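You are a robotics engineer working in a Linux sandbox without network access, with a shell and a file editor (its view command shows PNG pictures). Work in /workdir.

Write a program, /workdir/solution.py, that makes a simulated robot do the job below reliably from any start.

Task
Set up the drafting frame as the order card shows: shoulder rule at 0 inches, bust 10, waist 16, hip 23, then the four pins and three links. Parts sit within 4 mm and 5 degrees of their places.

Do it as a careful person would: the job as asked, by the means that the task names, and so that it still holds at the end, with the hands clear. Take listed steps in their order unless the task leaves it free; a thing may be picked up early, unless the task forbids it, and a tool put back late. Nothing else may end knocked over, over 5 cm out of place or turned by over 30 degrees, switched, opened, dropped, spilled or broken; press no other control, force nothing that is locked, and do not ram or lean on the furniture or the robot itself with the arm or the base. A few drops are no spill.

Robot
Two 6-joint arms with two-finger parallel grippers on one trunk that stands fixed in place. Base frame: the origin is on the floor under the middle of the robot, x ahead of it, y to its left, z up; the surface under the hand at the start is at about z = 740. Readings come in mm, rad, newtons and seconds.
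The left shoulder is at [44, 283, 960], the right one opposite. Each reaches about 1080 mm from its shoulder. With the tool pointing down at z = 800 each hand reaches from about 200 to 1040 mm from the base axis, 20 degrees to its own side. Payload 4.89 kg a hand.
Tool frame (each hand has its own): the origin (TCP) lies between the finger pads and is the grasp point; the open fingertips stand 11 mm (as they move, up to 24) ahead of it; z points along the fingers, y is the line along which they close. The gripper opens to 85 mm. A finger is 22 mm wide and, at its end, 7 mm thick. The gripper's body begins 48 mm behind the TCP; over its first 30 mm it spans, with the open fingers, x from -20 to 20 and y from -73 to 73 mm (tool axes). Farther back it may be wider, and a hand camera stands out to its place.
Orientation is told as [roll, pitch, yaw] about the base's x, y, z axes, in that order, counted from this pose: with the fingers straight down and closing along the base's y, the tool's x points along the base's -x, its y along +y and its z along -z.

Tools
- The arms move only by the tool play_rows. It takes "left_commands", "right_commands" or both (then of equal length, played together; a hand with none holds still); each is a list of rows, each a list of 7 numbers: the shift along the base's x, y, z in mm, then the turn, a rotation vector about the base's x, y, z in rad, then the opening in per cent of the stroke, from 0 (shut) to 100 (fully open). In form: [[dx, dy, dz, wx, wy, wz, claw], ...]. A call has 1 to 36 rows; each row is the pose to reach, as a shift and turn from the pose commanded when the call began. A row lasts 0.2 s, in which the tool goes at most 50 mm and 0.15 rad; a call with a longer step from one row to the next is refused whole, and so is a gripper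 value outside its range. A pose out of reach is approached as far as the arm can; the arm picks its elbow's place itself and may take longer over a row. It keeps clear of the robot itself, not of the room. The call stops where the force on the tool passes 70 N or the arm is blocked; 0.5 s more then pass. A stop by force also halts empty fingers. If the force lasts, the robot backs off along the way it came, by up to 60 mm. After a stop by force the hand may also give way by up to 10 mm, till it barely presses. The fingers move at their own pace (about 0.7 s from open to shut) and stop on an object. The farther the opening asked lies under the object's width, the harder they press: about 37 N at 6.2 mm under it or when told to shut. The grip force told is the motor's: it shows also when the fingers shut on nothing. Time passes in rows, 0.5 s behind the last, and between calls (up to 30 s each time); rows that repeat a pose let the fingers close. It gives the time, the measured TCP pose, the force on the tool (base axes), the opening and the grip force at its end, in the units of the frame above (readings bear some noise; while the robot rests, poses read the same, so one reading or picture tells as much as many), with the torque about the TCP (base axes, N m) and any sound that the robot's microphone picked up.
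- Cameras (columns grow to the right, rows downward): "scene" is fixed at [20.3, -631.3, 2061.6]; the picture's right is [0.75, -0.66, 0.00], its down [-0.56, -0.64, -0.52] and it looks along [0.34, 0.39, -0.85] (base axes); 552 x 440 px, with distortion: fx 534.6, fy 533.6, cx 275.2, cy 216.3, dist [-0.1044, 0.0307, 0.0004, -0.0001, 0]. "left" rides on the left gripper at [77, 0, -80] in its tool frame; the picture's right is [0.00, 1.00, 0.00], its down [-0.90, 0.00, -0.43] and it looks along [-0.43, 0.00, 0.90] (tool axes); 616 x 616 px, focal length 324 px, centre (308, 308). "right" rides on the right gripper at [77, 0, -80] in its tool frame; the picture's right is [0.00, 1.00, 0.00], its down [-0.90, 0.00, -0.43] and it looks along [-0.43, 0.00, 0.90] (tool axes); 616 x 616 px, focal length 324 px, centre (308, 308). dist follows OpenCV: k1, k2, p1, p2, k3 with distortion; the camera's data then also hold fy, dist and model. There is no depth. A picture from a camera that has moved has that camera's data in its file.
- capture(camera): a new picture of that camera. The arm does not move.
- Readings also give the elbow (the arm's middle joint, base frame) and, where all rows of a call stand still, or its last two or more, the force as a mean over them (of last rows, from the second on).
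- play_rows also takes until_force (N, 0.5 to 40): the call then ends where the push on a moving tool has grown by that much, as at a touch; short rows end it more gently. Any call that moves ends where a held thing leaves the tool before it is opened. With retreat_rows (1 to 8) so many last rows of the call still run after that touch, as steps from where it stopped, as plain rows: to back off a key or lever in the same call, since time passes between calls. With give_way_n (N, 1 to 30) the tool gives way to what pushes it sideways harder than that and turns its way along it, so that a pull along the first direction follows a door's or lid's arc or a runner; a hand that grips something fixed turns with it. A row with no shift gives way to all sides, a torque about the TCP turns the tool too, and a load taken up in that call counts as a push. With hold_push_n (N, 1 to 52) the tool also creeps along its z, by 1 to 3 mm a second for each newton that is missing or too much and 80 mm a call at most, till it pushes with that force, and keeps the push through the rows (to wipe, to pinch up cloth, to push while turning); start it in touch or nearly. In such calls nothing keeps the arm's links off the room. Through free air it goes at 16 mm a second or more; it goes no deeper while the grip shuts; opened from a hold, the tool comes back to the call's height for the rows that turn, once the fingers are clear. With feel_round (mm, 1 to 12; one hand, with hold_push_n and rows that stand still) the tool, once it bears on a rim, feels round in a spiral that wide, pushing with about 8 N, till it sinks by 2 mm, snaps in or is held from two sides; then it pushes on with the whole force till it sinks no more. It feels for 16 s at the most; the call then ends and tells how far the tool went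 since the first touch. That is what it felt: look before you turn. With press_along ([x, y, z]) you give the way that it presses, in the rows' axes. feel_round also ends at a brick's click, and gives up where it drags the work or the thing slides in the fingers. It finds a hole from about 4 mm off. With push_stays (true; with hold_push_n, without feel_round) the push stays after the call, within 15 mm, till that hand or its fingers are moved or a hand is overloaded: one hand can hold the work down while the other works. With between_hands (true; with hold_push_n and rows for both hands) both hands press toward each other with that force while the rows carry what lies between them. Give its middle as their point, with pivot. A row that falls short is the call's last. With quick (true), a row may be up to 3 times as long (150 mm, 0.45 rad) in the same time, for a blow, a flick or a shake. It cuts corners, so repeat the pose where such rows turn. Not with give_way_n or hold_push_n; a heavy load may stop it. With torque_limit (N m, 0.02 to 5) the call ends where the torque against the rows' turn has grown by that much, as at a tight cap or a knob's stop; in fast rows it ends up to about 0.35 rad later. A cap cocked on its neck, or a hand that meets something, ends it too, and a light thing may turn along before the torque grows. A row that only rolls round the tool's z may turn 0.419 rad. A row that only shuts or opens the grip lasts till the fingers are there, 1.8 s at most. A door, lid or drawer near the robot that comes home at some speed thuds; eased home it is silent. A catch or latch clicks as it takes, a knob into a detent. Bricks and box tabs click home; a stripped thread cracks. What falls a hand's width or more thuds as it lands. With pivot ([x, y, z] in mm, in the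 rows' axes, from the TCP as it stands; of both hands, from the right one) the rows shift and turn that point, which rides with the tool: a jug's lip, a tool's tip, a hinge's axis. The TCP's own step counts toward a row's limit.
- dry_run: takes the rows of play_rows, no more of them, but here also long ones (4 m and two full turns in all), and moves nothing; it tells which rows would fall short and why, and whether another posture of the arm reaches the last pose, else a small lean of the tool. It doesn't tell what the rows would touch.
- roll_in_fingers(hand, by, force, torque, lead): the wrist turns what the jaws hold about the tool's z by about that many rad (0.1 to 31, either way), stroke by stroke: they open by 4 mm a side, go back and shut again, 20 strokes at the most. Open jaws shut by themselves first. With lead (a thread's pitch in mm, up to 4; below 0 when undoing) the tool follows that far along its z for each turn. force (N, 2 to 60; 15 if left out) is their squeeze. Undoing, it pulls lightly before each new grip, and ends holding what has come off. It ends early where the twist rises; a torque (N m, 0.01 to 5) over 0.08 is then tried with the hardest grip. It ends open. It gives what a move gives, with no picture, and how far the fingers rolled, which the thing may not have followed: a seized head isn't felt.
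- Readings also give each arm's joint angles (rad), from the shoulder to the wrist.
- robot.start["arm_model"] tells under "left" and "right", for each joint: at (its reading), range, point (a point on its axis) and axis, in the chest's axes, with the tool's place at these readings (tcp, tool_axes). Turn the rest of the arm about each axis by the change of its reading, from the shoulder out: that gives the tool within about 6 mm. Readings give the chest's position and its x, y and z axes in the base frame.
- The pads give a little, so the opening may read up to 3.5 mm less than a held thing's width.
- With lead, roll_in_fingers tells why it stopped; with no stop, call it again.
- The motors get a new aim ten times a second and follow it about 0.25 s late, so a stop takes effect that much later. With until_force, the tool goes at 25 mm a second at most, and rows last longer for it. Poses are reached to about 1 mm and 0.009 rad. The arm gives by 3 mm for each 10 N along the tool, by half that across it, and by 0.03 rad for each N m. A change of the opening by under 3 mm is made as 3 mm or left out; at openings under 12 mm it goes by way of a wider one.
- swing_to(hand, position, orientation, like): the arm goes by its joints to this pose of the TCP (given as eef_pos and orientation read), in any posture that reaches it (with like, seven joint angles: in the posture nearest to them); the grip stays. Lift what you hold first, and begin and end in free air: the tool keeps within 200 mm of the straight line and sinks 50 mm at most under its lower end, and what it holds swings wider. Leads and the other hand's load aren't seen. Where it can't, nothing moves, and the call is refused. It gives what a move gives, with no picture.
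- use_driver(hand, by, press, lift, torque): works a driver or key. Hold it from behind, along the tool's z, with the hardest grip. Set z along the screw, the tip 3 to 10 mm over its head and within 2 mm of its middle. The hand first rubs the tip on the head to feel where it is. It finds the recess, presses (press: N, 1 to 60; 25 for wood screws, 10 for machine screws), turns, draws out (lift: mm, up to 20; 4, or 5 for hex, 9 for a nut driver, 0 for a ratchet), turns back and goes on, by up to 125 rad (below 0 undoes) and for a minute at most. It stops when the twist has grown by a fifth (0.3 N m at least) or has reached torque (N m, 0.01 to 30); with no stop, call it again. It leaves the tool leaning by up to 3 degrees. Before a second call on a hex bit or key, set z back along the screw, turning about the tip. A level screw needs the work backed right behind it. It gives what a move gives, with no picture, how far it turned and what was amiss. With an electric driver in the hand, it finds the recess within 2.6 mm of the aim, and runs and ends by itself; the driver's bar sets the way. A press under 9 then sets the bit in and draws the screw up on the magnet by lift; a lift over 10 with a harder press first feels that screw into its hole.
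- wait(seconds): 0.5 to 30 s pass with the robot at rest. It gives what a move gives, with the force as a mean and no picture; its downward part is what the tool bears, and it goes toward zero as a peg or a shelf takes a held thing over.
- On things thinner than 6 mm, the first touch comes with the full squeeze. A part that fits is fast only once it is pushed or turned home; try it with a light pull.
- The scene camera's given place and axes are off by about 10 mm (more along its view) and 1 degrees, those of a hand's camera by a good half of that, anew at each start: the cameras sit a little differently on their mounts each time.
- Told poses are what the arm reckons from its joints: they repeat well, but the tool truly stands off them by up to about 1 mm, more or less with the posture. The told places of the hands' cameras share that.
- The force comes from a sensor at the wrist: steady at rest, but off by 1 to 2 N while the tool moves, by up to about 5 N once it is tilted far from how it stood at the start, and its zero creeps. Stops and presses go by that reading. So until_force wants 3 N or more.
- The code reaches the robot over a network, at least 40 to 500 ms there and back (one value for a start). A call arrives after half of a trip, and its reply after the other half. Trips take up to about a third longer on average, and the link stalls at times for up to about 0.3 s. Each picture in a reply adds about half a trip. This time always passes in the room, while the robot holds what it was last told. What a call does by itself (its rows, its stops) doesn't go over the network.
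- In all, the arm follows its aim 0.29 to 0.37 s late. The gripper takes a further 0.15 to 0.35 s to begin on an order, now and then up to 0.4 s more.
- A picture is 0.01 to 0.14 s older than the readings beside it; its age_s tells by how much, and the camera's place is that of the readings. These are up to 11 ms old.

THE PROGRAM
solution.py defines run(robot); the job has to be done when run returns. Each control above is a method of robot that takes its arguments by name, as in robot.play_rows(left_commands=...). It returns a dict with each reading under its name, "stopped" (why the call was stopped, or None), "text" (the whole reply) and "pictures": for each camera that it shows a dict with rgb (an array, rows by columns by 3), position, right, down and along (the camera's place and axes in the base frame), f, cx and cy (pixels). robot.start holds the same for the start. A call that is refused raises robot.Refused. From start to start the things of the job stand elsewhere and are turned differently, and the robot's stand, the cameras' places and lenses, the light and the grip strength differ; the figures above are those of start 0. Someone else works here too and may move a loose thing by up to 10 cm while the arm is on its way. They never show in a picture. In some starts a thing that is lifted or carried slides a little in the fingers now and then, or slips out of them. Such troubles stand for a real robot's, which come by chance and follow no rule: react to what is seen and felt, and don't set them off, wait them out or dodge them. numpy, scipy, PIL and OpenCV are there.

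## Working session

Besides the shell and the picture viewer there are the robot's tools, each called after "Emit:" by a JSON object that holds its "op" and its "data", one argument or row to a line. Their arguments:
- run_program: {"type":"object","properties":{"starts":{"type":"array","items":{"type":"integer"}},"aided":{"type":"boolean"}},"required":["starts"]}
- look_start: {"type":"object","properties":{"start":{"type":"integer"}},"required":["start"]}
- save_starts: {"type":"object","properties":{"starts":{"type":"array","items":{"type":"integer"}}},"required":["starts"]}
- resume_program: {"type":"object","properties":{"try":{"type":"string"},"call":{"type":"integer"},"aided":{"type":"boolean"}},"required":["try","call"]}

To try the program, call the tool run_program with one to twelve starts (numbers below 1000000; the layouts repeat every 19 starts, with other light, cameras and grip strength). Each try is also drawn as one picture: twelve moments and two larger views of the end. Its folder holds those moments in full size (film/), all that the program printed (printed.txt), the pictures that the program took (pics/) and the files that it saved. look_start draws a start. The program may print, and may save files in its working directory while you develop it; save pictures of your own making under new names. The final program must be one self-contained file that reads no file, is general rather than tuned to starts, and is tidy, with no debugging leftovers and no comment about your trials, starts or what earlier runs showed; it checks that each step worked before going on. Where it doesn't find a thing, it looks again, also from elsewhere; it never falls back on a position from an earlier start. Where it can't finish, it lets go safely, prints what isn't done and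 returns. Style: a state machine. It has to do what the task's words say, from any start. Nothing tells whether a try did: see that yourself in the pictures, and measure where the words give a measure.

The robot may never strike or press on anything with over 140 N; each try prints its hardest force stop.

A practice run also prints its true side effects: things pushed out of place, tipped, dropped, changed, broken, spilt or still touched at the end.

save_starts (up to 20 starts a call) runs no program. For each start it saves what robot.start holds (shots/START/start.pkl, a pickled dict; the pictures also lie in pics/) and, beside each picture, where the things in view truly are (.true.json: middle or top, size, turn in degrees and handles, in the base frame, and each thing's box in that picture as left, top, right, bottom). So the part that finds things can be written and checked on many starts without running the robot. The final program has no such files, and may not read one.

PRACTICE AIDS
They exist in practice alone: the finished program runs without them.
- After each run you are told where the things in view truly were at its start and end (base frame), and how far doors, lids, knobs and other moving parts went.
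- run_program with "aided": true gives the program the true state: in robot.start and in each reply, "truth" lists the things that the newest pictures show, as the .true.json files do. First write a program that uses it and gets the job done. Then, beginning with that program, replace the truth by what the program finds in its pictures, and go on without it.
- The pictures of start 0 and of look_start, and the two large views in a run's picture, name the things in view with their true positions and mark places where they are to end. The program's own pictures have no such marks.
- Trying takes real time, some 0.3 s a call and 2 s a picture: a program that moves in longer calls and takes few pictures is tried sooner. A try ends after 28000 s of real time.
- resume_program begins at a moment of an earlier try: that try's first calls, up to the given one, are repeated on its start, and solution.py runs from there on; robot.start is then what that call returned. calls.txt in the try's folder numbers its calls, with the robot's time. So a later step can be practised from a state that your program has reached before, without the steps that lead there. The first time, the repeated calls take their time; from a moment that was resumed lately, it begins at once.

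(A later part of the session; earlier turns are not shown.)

```bash
cd /workdir && cat src/c_arm.py src/d_bench.py
```

```text
# ------------------------------------------------------------------ the arms

class Arm:
    """One arm: its reach, its moves and its camera."""

    def __init__(self, robot, side):
        self.robot, self.side = robot, side
        self.sign = 1 if side == "left" else -1
        self.reading = robot.start
        self.opening = FULL_GAP
        self.correction = np.eye(4)
        self.board = None
        self.offset = np.zeros(3)
        self.aim = self.told_pose()
        model = robot.start["arm_model"][side]
        points = np.array(model["point"]) + robot.start["chest position"]
        across = np.array(model["axis"][1])

        def span(first, second):
            way = points[second] - points[first]
            return np.linalg.norm(way - across * (way @ across))

        self.base = points[0]
        self.sideways = (points[5] - points[0]) @ across
        self.upper_arm, self.forearm = span(1, 3), span(3, 4)
        self.wrist = abs((points[6] - points[5]) @ model["axis"][5])
        self.tool_length = 100 + np.linalg.norm(np.array(model["tcp"]) - model["point"][6])

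    # What the arm reads

    def told_pose(self):
        pose = shift(*self.reading[self.side + "_eef_pos"])
        pose[:3, :3] = Rotation.from_euler("xyz", self.reading[self.side + "_orientation"]).as_matrix()
        return pose @ DOWN

    def pose(self):
        """The tool's pose in the frame in which this arm's pictures are measured."""
        return shift(*self.offset) @ self.told_pose()

    def commanded(self):
        return shift(*self.offset) @ self.aim

    def gap(self):
        return self.reading[self.side + "_finger_gap"]

    def look(self):
        """Take a picture.  The told places of tool and camera are averaged against their noise."""
        view = View(self.robot.capture(camera=self.side)["pictures"][self.side], self.gap())
        self.offset = (place_of(view.tool) - place_of(self.told_pose())) / 2
        view.told[:3, 3] -= self.offset
        view.remount(self.correction)
        return view

    # What the arm can reach

    def posture(self, pose):
        """The reach to spare (mm), the last joint's angle, the wrist's height and its skew."""
        along = pose[:3, 2]
        wrist = place_of(pose) - self.tool_length * along
        out = wrist - self.base
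        azimuth = (np.arctan2(out[1], out[0])
                   - np.arcsin(np.clip(self.sideways / np.hypot(*out[:2]), -1, 1)))
        across = np.array([-np.sin(azimuth), np.cos(azimuth), 0])
        link = unit(np.cross(along, across))
        out = out - self.wrist * link - self.sideways * across
        roll = np.arctan2(np.cross(link, -pose[:3, 0]) @ -along, link @ -pose[:3, 0])
        spare = min(self.upper_arm + self.forearm - np.linalg.norm(out), np.cross(out, across)[2] - 160)
        return spare, roll, self.base[2] + out[2], abs(along @ across)

    def spare_reach(self, pose):
        """The least margin at a pose (about mm): to the reach, the wrist's stops, the table and the other arm."""
        spare, roll, height, skew = self.posture(pose)
        x, y, _ = moved(pose, (0, 0, -self.tool_length))
        return min(spare, 300 * (2.92 - abs(roll)), 600 * (0.94 - skew),
                   height - NOMINAL_TABLE - 119, 0.75 * x + self.sign * y - 24)

    def yaw_and_tilt(self, pose):
        """An orientation as a tilt (rotation vector) after a yaw within the last joint's range."""
        axis = np.cross([0, 0, -1], pose[:3, 2])
        tilt = unit(axis) * np.arccos(np.clip(-pose[2, 2], -1, 1))
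        yaw = heading(twist([0, 0, 0, *-tilt]) @ pose @ DOWN)
        out = place_of(pose) - self.base
        near = np.arctan2(out[1], out[0]) + self.posture(pose)[1]
        return near + wrapped(yaw - near), tilt

    # Moving

    def play(self, poses, **options):
        """Go through poses, one a row.  Returns why the arm stopped early, or None."""
        poses = [shift(*-self.offset) @ pose for pose in poses]
        while poses:
            rows, turned = [], 0.0
            for before, pose in zip([self.aim] + poses, poses[:36]):
                turned += np.linalg.norm(turn_between(before, pose))
                if turned < 2.9:
                    rows.append([*(place_of(pose) - place_of(self.aim)), *turn_between(self.aim, pose),
                                 100 * self.opening / FULL_GAP])
            self.reading = self.robot.play_rows(**{self.side + "_commands": np.array(rows).tolist()}, **options)
            way, poses = [self.aim] + poses[:len(rows)], poses[len(rows):]
            here = self.told_pose()
            self.aim = way[-1]
            if self.reading["stopped"] or distance(self.aim, here) > 8:
                stages = [blend(a, b, share) for a, b in zip(way, way[1:]) for share in np.linspace(0, 1, 11)]
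                self.aim = min(stages, key=lambda stage: distance(stage, here)
                               + 100 * np.linalg.norm(turn_between(stage, here)))
                if distance(self.aim, here) > 2:
                    self.aim = placed_at(self.aim, place_of(here))
                return self.reading["stopped"] or "fell short"
        return None

    def follow(self, way, speed=45.0, turn_speed=0.13, **options):
        """Go along a list of poses at a speed (mm and rad a row), easing in and out."""
        way = [self.commanded()] + list(way)
        rows = np.cumsum([0] + [max(distance(a, b) / speed, np.linalg.norm(turn_between(a, b)) / turn_speed, 1e-6)
                                for a, b in zip(way, way[1:])])
        count = int(np.ceil(rows[-1])) + (rows[-1] > 2)
        pace = np.ones(count)
        if rows[-1] > 2:
            pace[[0, -1]] = 0.5
        stops = np.interp(pace.cumsum() / pace.sum() * rows[-1], rows, np.arange(len(way)))
        index = np.minimum(stops.astype(int), len(way) - 2)
        return self.play([blend(way[i], way[i + 1], stop - i) for i, stop in zip(index, stops)], **options)

    def go(self, pose, speed=45.0, **options):
        return self.follow([pose], speed, **options)

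    def feel(self, pose, force):
        """Go slowly toward a pose until the push grows by a force.  True if it touched."""
        return bool(self.go(pose, speed=4.0, until_force=force))

    def trim(self):
        """In free air: take part of the difference between aim and reading as lasting."""
        self.aim = blend(self.aim, self.told_pose(), 0.35)

    def settle(self, pose, points, tolerance):
        """Bring points of the tool frame to their level places at a pose, in spite of joint friction.

        Returns why the arm stopped early, or None.
        """
        stopped = self.go(pose, speed=10.0)
        for attempt in range(4):
            error = np.linalg.norm((moved(self.pose(), points) - moved(pose, points))[:, :2], axis=1).max()
            if stopped or error < tolerance * (1 + 0.2 * attempt):
                break
            self.trim()
            loosened = raised(pose, 4) @ twist([1, 1, 0, *(0.012 * (-1) ** attempt * np.ones(3))])
            stopped = self.play([loosened, loosened, pose])
        return stopped

    def set_gap(self, gap):
        if abs(gap - self.opening) > 0.5:
            self.opening = gap
            self.play([self.commanded()] * 2)

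    def view_pose(self, target, range_, yaw=0.0, lean=-10 * DEGREE, roll=0.0, above=15 * DEGREE):
        """A reachable pose that shows a target at a range, so far above the picture's middle."""
        out = unit((np.asarray(target) - self.base) * (1, 1, 0))
        for nearer, stretch in itertools.product((1.0, 0.8), np.arange(0, 46, 7.5) * DEGREE):
            tool = (twist([0, 0, 0, *(stretch * np.cross(out, [0, 0, 1]))])
                    @ pointing_down(yaw, lean) @ spin("x", roll))
            sight = moved(CAMERA_MOUNT, nearer * range_ * np.array([0, -np.sin(above), np.cos(above)]))
            tool = placed_at(tool, target - moved(tool, sight))
            if self.spare_reach(tool) > 15:
                return tool
        return None


# ------------------------------------------------------------------ the things on the bench

class Thing:
    """A part or a fixture; its pose is None as long as it is not known."""

    def __init__(self, name, kind, shape, pose=None):
        self.name, self.kind, self.shape, self.pose = name, kind, shape, pose
        self.placed = False

    def boxes(self):
        return [] if self.pose is None else self.shape.boxes(self.pose)


def footprint(part, pose):
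    """Points all over the underside of a rule or link."""
    x, y, z = part.shape.half
    return moved(pose, [(u, v, -z) for u in np.linspace(-x, x, 65) for v in (-y, 0, y)])


def pin_spread(pose, far):
    """How far off the pose of a pin at rest may be, in its own axes; a lying pin's x points down."""
    if abs(pose[2, 2]) > 0.7:
        return far, far, 0.5, 0.003, 0.003, 0.001
    return 0.5, far, far, 0.1 * far, 0.003, 0.001


def silhouette_overlap(view, gold, counted, pose):
    """Common and joint area of a pin's outline and the gold around it, in the counted pixels."""
    hulls = [pixels for _, pixels in PIN.hulls(view, pose)]
    if not view.sees(place_of(pose)[None])[0]:
        return 0, 0
    pixels, depth = view.project(place_of(pose))
    radius = int(34 * view.focal / depth)
    left, top = np.maximum(pixels.astype(int) - radius, 0)
    window = np.s_[top:int(pixels[1]) + radius, left:int(pixels[0]) + radius]
    drawn = np.zeros(gold[window].shape, np.uint8)
    for hull in hulls:
        cv2.fillConvexPoly(drawn, np.round(8 * (hull - (left, top))).astype(np.int32), 1, shift=3)
    drawn &= counted[window] | gold[window]
    return int((drawn & gold[window]).sum()), int((drawn | gold[window]).sum())


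class Bench:
    """What is known of the things on the table, and how to find them in pictures."""

    def __init__(self):
        self.board = Thing("board", "fixture", BOARD)
        self.rule_tray = Thing("rule tray", "fixture", RULE_TRAY)
        self.link_tray = Thing("link tray", "fixture", LINK_TRAY)
        self.rules = {name: Thing(name + " rule", "rule", rule_shape(RULE_COLOURS[name])) for name in RULE_INCHES}
        spots = {name: (PIN_PLACES[name], station_y(inches)) for name, inches in RULE_INCHES.items()}
        self.links = {name: Thing(name + " link", "link", link_shape(np.hypot(*np.subtract(spots[a], spots[b]))))
                      for name, a, b, _ in LINK_ORDER}
        self.pins = []
        self.empty_places = []

    # What stands in the way

    def table(self):
        return NOMINAL_TABLE if self.board.pose is None else self.board.pose[2, 3] - BOARD_SIZE[2]

    def slabs(self):
        return [*self.rules.values(), *self.links.values()]

    def things(self):
        return [self.board, self.rule_tray, self.link_tray, *self.slabs(), *self.pins]

    def part_boxes(self, without=()):
        return [box for part in self.slabs() + self.pins if part not in without for box in part.boxes()]

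    def supports(self, without=()):
        return self.board.boxes() + self.rule_tray.boxes() + self.link_tray.boxes() + self.part_boxes(without)

    def blockers(self, without=()):
        """What can hide an edge; the trays are sunk a little, so as not to hide what lies on them."""
        trays = self.rule_tray.boxes() + self.link_tray.boxes()
        return [Box(raised(box.pose, -1.5), box.half) for box in trays] + self.part_boxes(without)

    def obstacles(self, without=()):
        """Everything to keep clear of, with the table and the room for the card behind the board."""
        boxes = self.supports(without) + [Box(shift(z=self.table() - 200), np.array([3e3, 3e3, 200]))]
        if self.board.pose is not None:
            card = self.board.pose @ shift(*CARD_FOOT) @ spin("y", CARD_LEAN) @ shift(100, 0, 130)
            boxes.append(Box(card, np.array([100.0, CARD_HALF_WIDTH, 180.0])))
        return boxes

    def floor_under(self, points, without=()):
        """The height of whatever is uppermost at the places of some points."""
        heights = np.full(len(points), self.table())
        for box in self.supports(without):
            top = box.pose[2, 3] + np.abs(box.pose[2, :3]) @ box.half
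            level = np.column_stack([points[:, :2], np.full(len(points), box.pose[2, 3])])
            heights = np.where(depth_outside([box], level) < 0, np.maximum(heights, top), heights)
        return heights

    def pin_holes(self):
        """Each hole that can take a pin: the thing that it is in, and the seated pin's pose."""
        holes = [(self.link_tray, x, y) for x, y in LINK_TRAY_HOLES]
        holes += [(rule, x, 0) for rule in self.rules.values() for x in RULE_PIN_HOLES.values()]
        return [(thing, thing.pose @ shift(x, y, thing.shape.half[2] + PIN_COLLAR))
                for thing, x, y in holes if thing.pose is not None]

    # Finding the fixtures

    def spot_cloth(self, views):
        """The board's rough pose from the colour of its cloth, or None."""
        chart = Chart((720, 0, NOMINAL_TABLE + BOARD_SIZE[2]), (400, 650), 4.0)
        value, seen = chart.merge(views, is_cloth)
        value = cv2.morphologyEx(value, cv2.MORPH_CLOSE, np.ones((7, 7), np.uint8))
        size = np.ptp(CLOTH_X), np.ptp(CLOTH_Y)
        score, pose = find_rectangles(chart, value, seen, size, np.arange(-20, 21, 2) * DEGREE,
                                      band=30, coverage=0.5)[0]
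        return pose @ shift(-np.mean(CLOTH_X), -np.mean(CLOTH_Y)) if score > 0.6 else None

    def find_board(self, views, guess):
        """The board's pose, if both the ends and the ticks of its scale bear it out, or None."""
        guess = fit(ROUGH_BOARD, views, guess, (10, 0.1, 0.5, 0.001, 0.001, 0.03), 25).pose
        fits = [fit(BOARD, views, guess @ shift(y=y), (2, 3, 0.5, 0.001, 0.001, 0.01), 3)
                for y in np.arange(-32, 33, 4)]
        best = max(fits, key=lambda found: found.support("ticks") + found.support("end"))
        good = best.support("ticks") > 0.15 and min(best.support("end"), best.support("scale")) > 0.4
        return levelled(best.pose) if good else None

    def find_tray(self, tray, views, centre):
        size = 2 * tray.shape.half
        chart = Chart((*centre[:2], self.table() + size[2]), (300, 300), 3.0)
        value, seen = chart.merge(views, is_tray)
        on_board = depth_outside(self.board.boxes(), chart.points.reshape(-1, 3) * (1, 1, 0)
                                 + (0, 0, self.table() + 1), wider=5) < 0
        value[on_board.reshape(value.shape)] = 0
        angles = heading(self.board.pose) + np.arange(-30, 31, 2) * DEGREE
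        score, pose = find_rectangles(chart, value, seen, size, angles, band=15, coverage=0.6)[0]
        found = fit(tray.shape, views, raised(pose, -size[2] / 2), (8, 8, 0.1, 0.001, 0.001, 0.04), 10,
                    self.part_boxes() + self.board.boxes())
        if score > 0.5 and found.support() > 0.4:
            tray.pose = levelled(found.pose)

    # Finding the parts

    def refit(self, part, views, guess, spread, reach, **options):
        return fit(part.shape, views, guess, spread, reach, self.blockers([part]), **options)

    def refit_at_rest(self, part, views, guess, reach):
        """Fit a loose part near a guess; a rule or link is taken to lie flat unless a tilt fits better."""
        if part.kind == "pin":
            return self.refit(part, views, guess, pin_spread(guess, reach), reach)
        free = self.refit(part, views, guess, (reach, reach, 3, 0.15, 0.03, 0.02), reach)
        flats = []
        for pose, far in ((levelled(free.pose), 2.5), (levelled(guess), reach)):
            floor = np.percentile(self.floor_under(footprint(part, pose), [part]), 90)
            if abs(floor + part.shape.half[2] - pose[2, 3]) < 3:
                pose[2, 3] = floor + part.shape.half[2]
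            flats.append(self.refit(part, views, pose, (far, far, 0.4, 0.003, 0.002, 0.02), far))
        flat = max(flats, key=part.shape.evidence)
        return flat if part.shape.evidence(flat) > part.shape.evidence(free) - 0.08 else free

    def find_slab(self, part, views, centre):
        """Look for a rule or a link around a place; returns its pose, or None.

        Links differ only in their lengths, so both ends of a link have to be seen.
        """
        size, is_rule = 2 * part.shape.half, part.kind == "rule"
        chart = Chart((*centre[:2], self.table() + 22), (330, 330), 2.0)
        value, seen = chart.merge(views, part.shape.colour)
        places = find_rectangles(chart, value, seen, size, np.arange(0, 180, 2.5) * DEGREE, count=4)
        fits = []
        for score, pose in places:
            if score < max(0.15, 0.5 * places[0][0]):
                break
            guesses = [raised(pose, -size[2] / 2) @ shift(x) @ spin("z", turn)
                       for x in (0, -14, 14) for turn in (0, np.pi)[:1 + is_rule]]
            rough = max((fit(part.shape, views, guess, (8, 6, 6, 0.02, 0.04, 0.04), 9) for guess in guesses),
                        key=Fit.merit)
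            fits.append(self.refit_at_rest(part, views, rough.pose, 4))
        fits = [found for found in fits if part.shape.evidence(found) > part.shape.enough
                and sum(found.seen(end) > 11 and found.support(end) > 0.4 for end in ENDS) >= 2 - is_rule]
        return max(fits, key=Fit.merit).pose if fits else None

    def pin_guesses(self, view, pixel):
        """The ways in which a pin could rest where a view shows gold at a pixel."""
        attitudes = [(PIN_SHORT, np.eye(4))] + [
            (PIN_RADIUS, spin("z", yaw) @ spin("y", np.pi / 2)) for yaw in np.arange(32) * np.pi / 16]
        spots = np.array([view.on_level(pixel, self.table() + z) for z in (8, 20, 35)])
        solid = self.blockers(self.pins) + self.board.boxes()[:1]
        for level in {self.table(), *self.floor_under(spots, self.pins)}:
            for height, attitude in attitudes:
                middle = view.on_level(pixel, level + height + 2.5 * attitude[2, 2]) - 2.5 * attitude[:3, 2]
                if depth_outside(solid, middle[None] - (0, 0, 3))[0] > 0:
                    yield placed_at(attitude, middle)
        for _, pose in self.pin_holes():
            seen_at, depth = view.project(place_of(pose))
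            if np.linalg.norm(seen_at - pixel) < 12 * view.focal / depth:
                yield pose

    def gold_in(self, view):
        """A mask of the gold in a view, without the yellow rule."""
        gold = cv2.dilate((is_brass(view.image) > 0.4).astype(np.uint8), np.ones((7, 7), np.uint8))
        gold = cv2.erode(gold, np.ones((5, 5), np.uint8)) & view.open
        for box in self.rules["bust"].boxes():
            corners = moved(box.pose, (box.half + 1.5) * list(itertools.product((-1, 1), repeat=3)))
            pixels, depth = view.project(corners)
            if depth.min() > 10:
                cv2.fillConvexPoly(gold, cv2.convexHull(pixels.round().astype(np.int32)), 0)
        return gold

    def find_pins(self, views, known):
        """The poses of the pins that the views show, leaving out those near known places.

        A pin stands or lies level, unless it fits much better aslant, as when it leans on an edge.
        """
        golds = [self.gold_in(view) for view in views]
        counted = [view.open & (is_glare(view.image) < 0.5) for view in views]

        def likeness(pose):
            common, joint = np.sum([silhouette_overlap(*each, pose) for each in zip(views, golds, counted)], axis=0)
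            return common / max(joint, 1)

        def merit(item):
            return likeness(item.pose) + PIN.evidence(item)

        found, blockers = [], self.blockers(self.pins)
        for view, gold in zip(views, golds):
            thickness = cv2.distanceTransform(gold, cv2.DIST_L2, 3)
            count, labels, stats, middles = cv2.connectedComponentsWithStats(gold)
            for label in 1 + np.flatnonzero(stats[1:, cv2.CC_STAT_AREA] > 60):
                spot = view.on_level(middles[label], self.table() + 20)
                scale = view.focal / view.project(spot)[1]
                if not (scale > 0.6 and 4 < thickness[labels == label].max() / scale < 15):
                    continue
                rays = unit(np.reshape([*known, *(place_of(pose) for pose in found)], (-1, 3)) - view.eye)
                if (np.linalg.norm(rays - unit(spot - view.eye), axis=1) * view.focal / scale < 12).any():
                    continue
                guesses = sorted(self.pin_guesses(view, middles[label]), key=likeness, reverse=True)
                fits = [fit(PIN, views, guess, pin_spread(guess, 2.0), 3.5, blockers) for guess in guesses[:4]]
                best = max(fits, key=merit)
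                if merit(best) < 1.5 and len(views) > 1:
                    aslant = max((fit(PIN, views, level.pose @ spin("y", tilt), (3, 3, 3, 0.2, 0.2, 0.001), 5, blockers)
                                  for level in fits for tilt in (-0.7, -0.35, 0, 0.35, 0.7)), key=merit)
                    best = aslant if merit(aslant) > merit(best) + 0.12 else best
                if likeness(best.pose) > 0.5 and PIN.evidence(best) > PIN.enough:
                    found.append(best.pose)
        return found

    def update_slabs(self, views, centre):
        """Bring what is known of the trays, rules and links up to date with views of a place."""
        for tray, side in ((self.rule_tray, 1), (self.link_tray, -1)):
            if 380 < side * moved(inverse(self.board.pose), centre)[1] < 620:
                self.find_tray(tray, views, centre)
        for part in self.slabs():
            if not part.placed and part.pose is not None and views[0].sees(place_of(part.pose)[None])[0]:
                found = self.refit_at_rest(part, views, part.pose, 4)
                part.pose = found.pose if part.shape.evidence(found) > 0.5 else None
        for part in self.slabs():
            if part.pose is None:
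                part.pose = self.find_slab(part, views, centre)

    def update_pins(self, views, centre):
        """Find the loose pins around a place anew, but not where the hand has twice come for nothing."""
        self.pins = [pin for pin in self.pins if pin.placed or (
            pin.pose is not None and np.linalg.norm(place_of(pin.pose)[:2] - centre[:2]) > 200)]
        known = [place_of(pin.pose) for pin in self.pins]
        known += [place for place, other in itertools.combinations(self.empty_places, 2)
                  if np.linalg.norm(place - other) < 12]
        self.pins += [Thing("pin", "pin", PIN, pose) for pose in self.find_pins(views, known)]
```

```bash
cd /workdir && cat src/e_plan.py
```

```text
# ------------------------------------------------------------------ planning

# A grip is the tool's pose in the part's frame, with the opening on the way in and out.
# Only a grip that lets the camera see the holes can be used to fit a part in its place.
# Where the fingers stand out under the part, it has to be let go so much short of its seat.
Grip = namedtuple("Grip", "pose width gap cost for_fitting short", defaults=[0.0])

# A site is a pose for a part, the thing by which it is found, and how far the part sinks in.
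Site = namedtuple("Site", "pose anchor entry")

Move = namedtuple("Move", "cost arm grip pick site place")

STAGING_COST = 6.0


def low_corner(width, lean):
    """The pad's lowest corner from the TCP, in a level frame with the camera on its -x side."""
    return moved(pointing_down(0, lean), (PAD_HALF * np.sign(lean), 0, fingertip(width)))


def grips_across(part, holds):
    """Grips across a rule or link at holds (x, yaw, lean, cost, for_fitting), more or less deep and wide."""
    half = part.shape.half
    width = 2 * half[1]
    grips = []
    for (x, yaw, lean, cost, for_fitting), (clear, room, extra) in itertools.product(
            holds, ((1.5, 16, 0.0), (1.5, 8, 1.0), (3.5, 12, 1.0), (5.0, 8, 2.5))):
        corner = low_corner(width, lean)
        tool = shift(x - fingertip(width) * np.sin(lean), 0, clear - half[2] - corner[2])
        grips.append(Grip(tool @ pointing_down(yaw, lean), width, width + room, cost + extra, for_fitting))
    return grips


def slab_grips(part):
    if part.kind == "rule":
        near = RULE_STUD_HOLES[0] + 85
        holds = [(near, 0, 0, 0.0, True), (near + 14, 0, 0, 0.6, True), (near - 14, 0, 0, 0.8, True)]
        holds += [(x, yaw, 0, 1.0 + abs(x) / 100, False) for x in (0, -45, 45, -90, 90) for yaw in (0, np.pi)]
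    else:
        holds = [(min(0, from_end - part.shape.half[0]), 0, lean * DEGREE, cost, True)
                 for from_end, lean, cost in ((95, 0, 0.0), (105, -12, 0.6), (119, -22, 1.4), (70, 0, 0.8))]
        holds += [(x, 0, 0, 1.0 + abs(x) / 100, False) for x in (0, 30, 60)]
    return grips_across(part, holds)


def pin_grips():
    """Grips on the collar: from above, leaning for more reach, and aslant for a lying pin."""
    width, low = 2 * PIN_RADIUS, 1.3 - PIN_COLLAR
    holds = [(0, (x, 0, low), 0.15 * abs(x)) for x in (0, -4, 4)] + [(0, (0, 0, low + 3.5), 2.0)]
    holds += [(lean, (-5 * np.sign(lean), 0, low), cost)
              for lean, cost in ((15, 1.0), (26, 1.8), (-15, 2.0), (-26, 4.0))]
    holds += [(-60, (4.0 + 0.8 * step, 0, -8.0 - 0.5 * step), 4.0 + 0.8 * step) for step in range(3)]
    grips = []
    for (lean, corner, cost), (room, extra) in itertools.product(holds, ((16, 0.0), (8, 1.0))):
        tool = shift(*(corner - low_corner(width, lean * DEGREE))) @ pointing_down(0, lean * DEGREE)
        grips.append(Grip(tool, width, width + room, cost + extra, lean > -45, max(0.0, low - corner[2])))
    return grips + lying_pin_grips()


def lying_pin_grips():
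    """Grips that only shift a lying or leaning pin: across its collar or a shaft, or from end to end."""
    length, middle = PIN_LONG + PIN_SHORT, (PIN_LONG - PIN_SHORT) / 2
    across = ((2 * PIN_RADIUS, 0, 16, 0.0), (2 * PIN_RADIUS, -7, 8, 1.5), (2 * PIN_RADIUS, 7, 8, 1.5),
              (PIN_SHAFT, 20, 10, 2.5), (PIN_SHAFT, 29, 10, 3.5), (PIN_SHAFT, -19, 10, 4.5))
    holds = [(width, shift(x), room, cost) for width, x, room, cost in across]
    holds += [(2 * PIN_RADIUS, spin("y", lean * DEGREE), 12, 1.0 + abs(lean) / 20) for lean in (-40, -20, 20, 40)]
    holds += [(length, shift(middle, y) @ spin("z", np.pi / 2), 10, 3.0 + abs(y) / 5) for y in (0, -5, 5)]
    grips = []
    for (width, frame, room, cost), yaw in itertools.product(holds, (0, np.pi)):
        tool = frame @ shift(z=fingertip(width) + 2.5 - PIN_RADIUS) @ pointing_down(yaw)
        grips.append(Grip(spin("y", -np.pi / 2) @ tool, width, width + room, cost, False, 9 * abs(frame[0, 2])))
    return grips


def like_poses(part, pose):
    """The poses that a part's symmetry makes alike."""
    count = {"rule": 1, "link": 2, "pin": 24}[part.kind]
    if part.kind == "pin" and abs(pose[2, 2]) < 0.7:
        across = unit(np.cross([0, 0, 1], pose[:3, 2]))
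        pose = pose.copy()
        pose[:3, 0], pose[:3, 1] = np.cross(across, pose[:3, 2]), across
        count = 2
    return [pose @ spin("z", turn) for turn in np.arange(count) * 2 * np.pi / count]


def key_points(part):
    """The points of a part that have to meet studs, pins or a hole, in its own frame."""
    if part.kind == "pin":
        return np.array([(0, 0, -PIN_SHORT)])
    x, _, z = part.shape.half
    xs = RULE_STUD_HOLES if part.kind == "rule" else (LINK_OVERHANG - x, x - LINK_OVERHANG)
    return np.array([(u, 0, -z) for u in xs])


def misfit(part, pose, goal):
    """How far a part's key points lie beside their places, and how far above them."""
    points = key_points(part)
    away = moved(pose, points) - moved(goal, points)
    if part.kind == "link":
        away -= np.outer(np.clip(away @ goal[:3, 0], -2, 2), goal[:3, 0])
    return np.linalg.norm(away[:, :2], axis=1).max(), away[:, 2].max()


def outline_points(part):
    """Points all over a part, in its own frame."""
    signs = np.array(list(itertools.product((-1, 1), repeat=3))).reshape(2, 2, 2, 3)
    return np.vstack([moved(box.pose, surface_points(signs * box.half, 8.0))
                      for box in part.shape.boxes(np.eye(4))])


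def boxes_near(boxes, points, margin):
    low, high = points.min(axis=0) - margin, points.max(axis=0) + margin
    spans = [np.abs(box.pose[:3, :3]) @ box.half for box in boxes]
    return [box for box, span in zip(boxes, spans)
            if (box.pose[:3, 3] + span > low).all() and (box.pose[:3, 3] - span < high).all()]


def hand_is_clear(tool, gaps, boxes, wider):
    for gap in gaps:
        points, room = hand_points(round(gap))
        points = moved(tool, points)
        if (depth_outside(boxes_near(boxes, points, 15), points, wider) < room).any():
            return False
    return True


class Planner:
    """Chooses arms, grips, stopping places and ways through the air."""

    def __init__(self, bench, arms):
        self.bench, self.arms = bench, arms

    def hold_at(self, arm, part, pose, grip, boxes):
        """The cheapest way for an arm to hold a part at a pose: (cost, the part's pose) or None."""
        options = []
        for like in like_poses(part, pose):
            tool = like @ grip.pose
            spare = min(arm.spare_reach(tool), arm.spare_reach(raised(tool, 55)))
            if spare > 6:
                options.append((1.5 * ramp(spare, 50, 6) + 0.1 * arm.posture(tool)[1] ** 2, like))
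        best = None
        for cost, like in sorted(options, key=lambda option: option[0]):
            if best and cost > best[0]:
                break
            for wider, extra in ((4.0, 0.0), (0.7, 1.0)):
                if hand_is_clear(like @ grip.pose, (grip.gap, grip.width), boxes, wider):
                    best = min(best or (np.inf,), (cost + extra, like), key=lambda option: option[0])
                    break
        return best

    def can_put(self, arm, part, tool, width):
        """Whether a tool pose is safe, allowing for fingertips that touch down just before the part."""
        return (arm.spare_reach(tool) > -15
                and hand_is_clear(raised(tool, 6), (width,), self.bench.obstacles([part]), -1.0))

    def resting_sites(self, part):
        """Places on the board where a part can wait for another grip or for the other arm."""
        bench = self.bench
        if part.kind == "pin":
            wanted = [bench.rules[name].pose @ shift(x) for name, x in PIN_PLACES.items()]
            taken = wanted + [pin.pose for pin in bench.pins if pin.pose is not None]
            sites = [Site(pose, thing, PIN_SHORT - PIN_COLLAR) for thing, pose in bench.pin_holes()]
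            sites += [Site(bench.board.pose @ shift(x, y, PIN_RADIUS) @ spin("z", yaw) @ spin("y", np.pi / 2), None, 0.0)
                      for x, y in ((-30, 165), (-30, -203)) for yaw in np.arange(8) * np.pi / 4]
            return [site for site in sites if all(distance(site.pose, other) > 30 for other in taken)]
        sites = []
        for x, y in itertools.product((-50, 0, 50), (-150, -40, 60, 160)):
            pose = bench.board.pose @ shift(x, y) @ spin("z", np.pi / 2)
            heights = bench.floor_under(footprint(part, pose @ shift(y=-6)), [part])
            heights = np.maximum(heights, bench.floor_under(footprint(part, pose @ shift(y=6)), [part]))
            bearing = np.flatnonzero(heights > heights.max() - 1.5) / len(heights)
            if bearing.min() < 0.38 and bearing.max() > 0.62 and heights.max() < pose[2, 3] + RULE_SIZE[2] + 2:
                pose = raised(pose, heights.max() - pose[2, 3] + part.shape.half[2])
                sites += [Site(pose @ spin("z", turn), None, 0.0) for turn in (0, np.pi)[:1 + (part.kind == "rule")]]
        return sites

    def plan(self, part, goal, shunned=()):
        """The first move of the cheapest chain of up to three that brings a part to its goal, or None.

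        The move bears the cost of the whole chain.  Shunned grips have been tried without success.
        """
        boxes = self.bench.obstacles([part])
        grips = pin_grips() if part.kind == "pin" else slab_grips(part)
        sites = [goal, *self.resting_sites(part)]

        @functools.lru_cache(maxsize=None)
        def hold(number, side, kind, short):
            pose = part.pose if number is None else sites[number].pose
            found = self.hold_at(self.arms[side], part, raised(pose, short), grips[kind], boxes)
            return found and (found[0], raised(found[1], -short))

        def shunning(side, grip):
            return 0.25 * sum(1 + np.allclose(grip.pose, tried) for other, tried in shunned
                              if other == side and np.allclose(grip.pose[:3, :3], tried[:3, :3])) ** 2

        @functools.lru_cache(maxsize=None)
        def best_move(source, target):
            best = None
            for kind, side in itertools.product(np.argsort([grip.cost for grip in grips]), self.arms):
                grip = grips[kind]
                if (best and grip.cost > best.cost) or (target == 0 and not grip.for_fitting):
                    continue
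                pick = hold(source, side, kind, 0.0)
                place = pick and hold(target, side, kind, grip.short)
                if place:
                    cost = grip.cost + pick[0] + place[0] + distance(pick[1], place[1]) / 1000
                    cost += shunning(side, grip) if source is None else 0.0
                    if not best or cost < best.cost:
                        best = Move(cost, self.arms[side], grip, pick[1], sites[target], place[1])
            return best

        chains = []
        for stops in range(3):
            if chains and min(move.cost for move in chains) < STAGING_COST * stops + 3:
                break
            for way in itertools.permutations(range(1, len(sites)), stops):
                moves = list(itertools.takewhile(bool, map(best_move, (None, *way), (*way, 0))))
                if len(moves) > stops:
                    chains.append(moves[0]._replace(cost=sum(move.cost for move in moves) + STAGING_COST * stops))
            if chains and stops:
                break
        return min(chains, key=lambda move: move.cost, default=None)

    def pinch(self, rule, pose, name):
        """A grip far from the studs by which a rule can be pinched into a pose: (arm, grip) or None."""
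        boxes = self.bench.obstacles([rule])
        grips = grips_across(rule, [(x, 0, 0, abs(x - PIN_PLACES[name]) / 100, False) for x in range(-10, 151, 20)])
        options = [(grip.cost + hold[0] + distance(pose, shift(*arm.base)) / 300, arm, grip)
                   for arm in self.arms.values() for grip in grips if grip.gap > grip.width + 10
                   for hold in [self.hold_at(arm, rule, pose, grip, boxes)] if hold]
        return min(options, key=lambda option: option[0])[1:] if options else None

    def route(self, arm, goal, part=None, held=None):
        """Poses that lead up, across and down to a goal, clear of all that is known; or None."""
        start = arm.commanded()
        points = hand_points(int(round(arm.gap() / 8) * 8))[0][::2]
        middle = np.zeros(3)
        if part:
            points, middle = np.vstack([points, moved(held, outline_points(part))]), place_of(held)
        boxes = self.bench.obstacles([part])
        (yaw_from, tilt_from), (yaw_to, tilt_to) = arm.yaw_and_tilt(start), arm.yaw_and_tilt(goal)
        first, last = moved(start, middle), moved(goal, middle)
        count = int(max(np.linalg.norm(last - first) / 15, abs(yaw_to - yaw_from) / 0.1,
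                        np.linalg.norm(tilt_to - tilt_from) / 0.1)) + 2
        inward = unit((arm.base - (first + last) / 2) * (1, 1, 0))
        clear = 9.0 if part else 25.0
        for bulge, height in itertools.product((0, 50, 110, 180), (42, 55, 70, 90, 120)):
            way = []
            for share in np.linspace(0, 1, count):
                tool = (twist([0, 0, 0, *(tilt_from + share * (tilt_to - tilt_from))])
                        @ pointing_down(yaw_from + share * (yaw_to - yaw_from)))
                place = first + share * (last - first) + bulge * np.sin(np.pi * share) * inward
                tool = placed_at(tool, place - moved(tool, middle))
                lift = max(0.0, self.bench.table() + height + (0 if part else 30) - moved(tool, points)[:, 2].min())
                tool = raised(tool, lift)
                swept = moved(tool, points)
                least = clear * min(1.0, 0.1 + min(share, 1 - share) * count / 3)
                if (arm.spare_reach(tool) < 0 and 0 < share < 1
                        or depth_outside(boxes_near(boxes, swept, clear), swept).min() < least):
                    break
                way.append(tool)
            else:
                return way + [goal]
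        return None
```

```bash
cd /workdir && sed -n 1,300p src/f_job.py
```

```text
# ------------------------------------------------------------------ the job

class State(Enum):
    SURVEY = auto()
    CALIBRATE = auto()
    CHOOSE = auto()
    FIND = auto()
    PLAN = auto()
    APPROACH = auto()
    GRASP = auto()
    CARRY = auto()
    ALIGN = auto()
    LOWER = auto()
    RELEASE = auto()
    VERIFY = auto()
    STRAIGHTEN = auto()
    INSPECT = auto()
    RECOVER = auto()
    FINISH = auto()


class Mishap(Exception):
    """A step did not go as it should."""


class Step:
    """One line of the order card.  A pin's step takes whichever pin is best to get."""

    def __init__(self, name, kind, rules, part, site):
        self.name, self.kind, self.rules, self.part, self.site = f"{name} {kind}", kind, rules, part, site
        self.done = False
        self.mishaps = 0


# The views from which a camera is calibrated: range, yaw, lean and roll.
CALIBRATION_VIEWS = ((190, -1.3, 0.3, 0.0), (190, -0.5, 0.2, -0.3), (230, 0.0, 0.45, 0.0), (140, 0.0, 0.0, 0.0),
                     (190, 0.0, 0.1, 0.0), (260, 0.6, 0.3, 0.3), (190, 1.3, 0.3, 0.0))
# How far to one side a part is aimed in each try to put it in.
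SIDESTEPS = (0.0, 0.0, 1.6, -1.6, 3.0, -3.0)
MOST_MISHAPS = 12
MOST_PINCHES = 4
MOST_SKEW = 2.2
HOVER = 6.0


class Job:
    def __init__(self, robot):
        self.robot = robot
        self.troubles = (Mishap, robot.Refused, np.linalg.LinAlgError, cv2.error)
        self.bench = Bench()
        self.arms = {side: Arm(robot, side) for side in ("right", "left")}
        self.planner = Planner(self.bench, self.arms)
        self.arm = self.arms["left"]
        self.steps = [Step(name, "rule", {name}, rule, functools.partial(self.rule_site, name))
                      for name, rule in self.bench.rules.items()]
        self.steps += [Step(name, "pin", {name}, None, functools.partial(self.pin_site, name))
                       for name in self.bench.rules]
        self.steps += [Step(name, "link", set(ends[:2]), self.bench.links[name],
                            functools.partial(self.link_site, *ends)) for name, *ends in LINK_ORDER]
        self.step = self.part = self.move = self.held = self.target = self.last_seen = None
        self.final = self.inspected = False
        self.shunned, self.doubts = [], []
        self.pinches = dict.fromkeys(self.bench.rules, 0)
        self.tries = self.other_mishaps = 0

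    def run(self):
        state = State.SURVEY
        while state:
            try:
                state = getattr(self, state.name.lower())()
            except self.troubles as trouble:
                print(f"{self.step.name if self.step else state.name.lower()}: {trouble}")
                state = State.RECOVER

    # Where the parts belong

    def rule_site(self, name):
        within = shift(STUD_X[0] - RULE_STUD_HOLES[0], station_y(RULE_INCHES[name]), RULE_SIZE[2] / 2)
        return Site(self.bench.board.pose @ within, self.bench.board, STUD_HEIGHT)

    def pin_site(self, name):
        rule = self.bench.rules[name]
        return Site(rule.pose @ shift(PIN_PLACES[name], 0, RULE_SIZE[2] / 2 + PIN_COLLAR),
                    rule, PIN_SHORT - PIN_COLLAR)

    def link_site(self, first, second, layer):
        start, end = (place_of(self.pin_site(name).pose) for name in (first, second))
        pose = shift(*(start + end) / 2) @ spin("z", np.arctan2(*(end - start)[1::-1]))
        return Site(raised(pose, PIN_COLLAR + (layer + 0.5) * LINK_HEIGHT), None,
                    PIN_LONG - PIN_COLLAR - layer * LINK_HEIGHT)

    def skew(self, name):
        """How far the play on the studs has let a rule's pin hole swing aside."""
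        rule = self.bench.rules[name]
        if not rule.placed:
            return 0.0
        return abs(moved(inverse(self.rule_site(name).pose) @ rule.pose, (PIN_PLACES[name], 0, 0))[1])

    def rule_to_straighten(self):
        return next((name for name, count in self.pinches.items()
                     if count < MOST_PINCHES and self.skew(name) > MOST_SKEW), None)

    # Moving and looking

    def check(self, stopped):
        if stopped:
            raise Mishap(stopped)

    def travel(self, goal):
        carried = (self.part, self.held) if self.held is not None else ()
        way = self.planner.route(self.arm, goal, *carried)
        if way is None:
            raise Mishap("no free way")
        self.check(self.arm.follow(way, *((28.0, 0.1) if carried else ())))

    def descend(self, tool):
        """Feel the way in with open fingers, from a pose behind that of the grip."""
        arm = self.arm
        self.check(arm.go(tool @ shift(z=-38)))
        if arm.feel(tool, 6):
            if distance(arm.pose(), tool) > 3:
                raise Mishap("the fingers met something on the way down")
            arm.go(placed_at(tool, place_of(arm.pose())) @ shift(z=-1))

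    def park(self):
        self.travel(placed_at(DOWN, self.arm.base + (300, 220 * self.arm.sign, 20)))

    def use(self, arm):
        """Change arms.  They measure a little differently, so all poses go along with the board's."""
        change = np.eye(4)
        if arm is not self.arm:
            self.park()
            self.arm = arm
            if arm.board is not None:
                change = arm.board @ inverse(self.bench.board.pose)
                for thing in self.bench.things():
                    thing.pose = None if thing.pose is None else change @ thing.pose
        return change

    def look_at(self, target, range_, *angles):
        """A list with the view of a target, or an empty one where the arm cannot get there."""
        pose = self.arm.view_pose(np.asarray(target), range_, *angles)
        if pose is None or self.planner.route(self.arm, pose) is None:
            return []
        self.arm.opening = FULL_GAP
        self.travel(pose)
        return [self.arm.look()]

    def look_across(self, target):
        """A slanting view of a target, at right angles to the hand's present one."""
        yaw = self.arm.yaw_and_tilt(self.arm.pose())[0]
        outward = np.arctan2(*(target - self.arm.base)[1::-1])
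        return self.look_at(target, 190, yaw + np.pi / 2 * (1 if yaw < outward else -1), 12 * DEGREE)

    def views_of(self, spot):
        """Views of a place from two sides, taken by the nearer arm."""
        self.use(max(self.arms.values(), key=lambda arm: 150 * (arm is self.arm)
                     - np.linalg.norm(arm.base[:2] - spot[:2])))
        spot = np.array([*spot[:2], self.bench.table() + 15])
        return [view for way in (1, -1) for view in self.look_at(spot + way * np.array([-65, 55, 0]), 270)]

    # Measuring

    def measure_held(self, view, needed):
        """Find how the part sits between the fingers; it may have slid or turned on the pads.

        One picture tells little of depth.  So a rule or link is taken to keep its depth, and a pin
        that is carried upright to slide mostly downward, unless the part has clearly turned.
        """
        if not -4.5 < self.arm.gap() - self.move.grip.width < 2:
            raise Mishap("the part is not between the fingers")
        tool, part = self.arm.pose(), self.part
        guess = tool @ self.held
        if part.kind == "pin":
            aside = np.cross(tool[:3, 1], place_of(guess) - view.eye)
            x, _, z = (aside * (1, 1, 8 if self.move.grip.for_fitting else 1)) @ tool[:3, :3]
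            pivot = placed_at(tool @ spin("y", np.arctan2(-z, x)), place_of(guess))
            kept, loose = (2, 0.5, 0.03, 0.005, 0.004, 0.005), (4, 0.5, 0.4, 0.005, 0.15, 0.005)
            slides, turns, margin = (0, -4, 4), (0, -0.3, 0.3, -0.6, 0.6), 0.15
        else:
            pivot = tool @ shift(z=fingertip(self.move.grip.width) - 4)
            kept, loose = (3, 0.5, 0.3, 0.01, 0.02, 0.01), (5, 0.5, 2, 0.02, 0.05, 0.01)
            slides, turns, margin = range(-18, 19, 6), (0, -0.1, 0.1, -0.2, 0.2), 0.18
        blockers, evidence = self.bench.blockers([part]), part.shape.evidence
        best = fit(part.shape, [view], guess, kept, 3, blockers, pivot)
        for doubtful, spread, angles, gain in ((0.8, kept, [0], 0.08), (0.62, loose, turns, margin)):
            if evidence(best) < doubtful:
                other = max((fit(part.shape, [view], pivot @ shift(x) @ spin("y", turn) @ inverse(pivot) @ guess,
                                 spread, 4, blockers, pivot) for x in slides for turn in angles), key=evidence)
                if evidence(other) > evidence(best) + gain and distance(other.pose, guess) < 24:
                    best = other
        if evidence(best) > 0.8 * part.shape.enough:
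            self.held = inverse(tool) @ best.pose
        elif needed and self.move.site.entry:
            raise Mishap("the part cannot be made out in the hand")

    def site_in(self, views, pose):
        """A site's pose put right by where the views show the thing that it lies on."""
        site, part = self.move.site, self.part
        if not site.entry:
            return pose
        points = moved(pose, key_points(part))
        point = points[np.argmin(np.linalg.norm(points - views[0].eye, axis=1))]
        anchor = site.anchor or min(self.bench.rules.values(),
                                    key=lambda rule: abs(moved(inverse(rule.pose), point)[1]))
        blockers = self.bench.part_boxes([anchor, part])
        blockers += part.shape.boxes(pose if self.held is None else self.arm.pose() @ self.held)
        found = fit(anchor.shape, views, anchor.pose, (2, 2, 0.7, 0.003, 0.003, 0.006), 6, blockers,
                    pivot=placed_at(anchor.pose, point))
        if found.seen() < 25 or found.support() < 0.4:
            raise Mishap(f"the {anchor.name} is not where it was")
        change = found.pose @ inverse(anchor.pose)
        if part.kind == "rule":
            return levelled(change @ pose)
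        return shift(*(moved(change, point) - point)) @ pose

    def note_skew(self, name, views):
        """Take note of how a rule is turned on its studs, if the views show that."""
        rule, middle = self.bench.rules[name], shift(np.mean(RULE_STUD_HOLES))
        studs = self.rule_site(name).pose @ middle
        found = self.bench.refit(rule, views, rule.pose, (1, 1, 0.7, 0.003, 0.003, 0.02), 7, pivot=studs)
        if found.seen() > 60 and found.support() > 0.5:
            x, y, _ = moved(inverse(studs) @ found.pose, (PIN_PLACES[name], 0, 0))
            rule.pose = studs @ spin("z", np.arctan2(y, x)) @ inverse(middle)
            for step in self.steps:
                if step.done and step.kind != "rule" and name in step.rules:
                    step.part.pose = step.site().pose

    def is_seated(self, part, views, goal):
        """Whether a part fits the views on its seat, and no better above it."""
        evidence, aside = part.shape.evidence, 0.5 if part.kind == "pin" else 2.0
        down, *others = (self.bench.refit(part, views, raised(goal, height),
                                          (aside, aside, rise, rise / 150, rise / 100, 0.01), 4)
                         for height, rise in ((0, 0.1), (0, 3.0), (9, 3.0)))
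        other = max(others, key=evidence)
        found = other if evidence(other) > evidence(down) + 0.06 else down
        beside, above = misfit(part, found.pose, goal)
        return evidence(found) > (0.55 if part.kind == "pin" else 0.45) and beside < 2.5 and abs(above) < 4.5

    def tool_at_target(self):
        """The tool's pose that puts the part on its target, as it now sits in the fingers."""
        tool, grip = self.target @ inverse(self.held), self.move.grip
        if not self.planner.can_put(self.arm, self.part, raised(tool, grip.short), grip.width):
            raise Mishap("it sits too much askew in the fingers")
        return tool

    def sidestep(self, pose):
        """The aim of the present try: aside from a pose in the way that the pictures tell least about."""
        side, tool = SIDESTEPS[self.tries], self.arm.pose()
        if self.part.kind == "link":
            near, far = key_points(self.part)
            return pose @ shift(near[0]) @ spin("z", side / (far[0] - near[0])) @ shift(-near[0])
        return shift(*(0.8 * side * unit(tool[:3, 0] * (1, 1, 0)))) @ pose

    # The states

    def survey(self):
        """Find the board roughly, by its cloth."""
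        views = [View(self.robot.start["pictures"][side], FULL_GAP) for side in self.arms]
        self.use(self.arms["right"])
        for x, y in ((700, 0), (620, -250), (620, 200), (800, -100)):
            views += self.look_at((x, y, NOMINAL_TABLE), 430, 0.0, 0.0)
            self.bench.board.pose = self.bench.spot_cloth(views)
            if self.bench.board.pose is not None:
                return State.CALIBRATE
        raise Mishap("the board was not found")

    def calibrate(self):
        """Find how each hand's camera sits, and where that arm sees the board."""
        waiting = [arm for arm in self.arms.values() if arm.board is None]
        if not waiting:
            return State.CHOOSE
        self.use(waiting[0])
        arm, board = self.arm, self.bench.board.pose
        spot = moved(board, (10 + 15 * self.other_mishaps, 140 * arm.sign, 0))
        views = [view for angles in CALIBRATION_VIEWS for view in self.look_at(spot, *angles)]
        arm.correction, spot[2], error = calibrate(views, spot)
        if error > 0.8:
            raise Mishap("the camera could not be calibrated")
        views += self.look_at(moved(board, (-110, 240 * arm.sign, 0)), 200)
        arm.board = self.bench.find_board(views, placed_at(board, (*place_of(board)[:2], spot[2])))
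        if arm.board is None:
            raise Mishap("the board's scale was not found")
        self.bench.board.pose = arm.board
        return State.CALIBRATE

    def choose(self):
        """Take up the next line of the order card; the frame is inspected before and after the links."""
        self.step = self.part = self.move = self.last_seen = None
        self.shunned = []
        waiting = [step for step in self.steps if not step.done]
        if self.rule_to_straighten():
            return State.STRAIGHTEN
        if not self.inspected and len(waiting) in (0, len(LINK_ORDER)):
            return State.INSPECT
        if not waiting:
            return State.FINISH
        self.step, self.inspected = waiting[0], False
        return State.PLAN if self.candidates() else State.FIND
```

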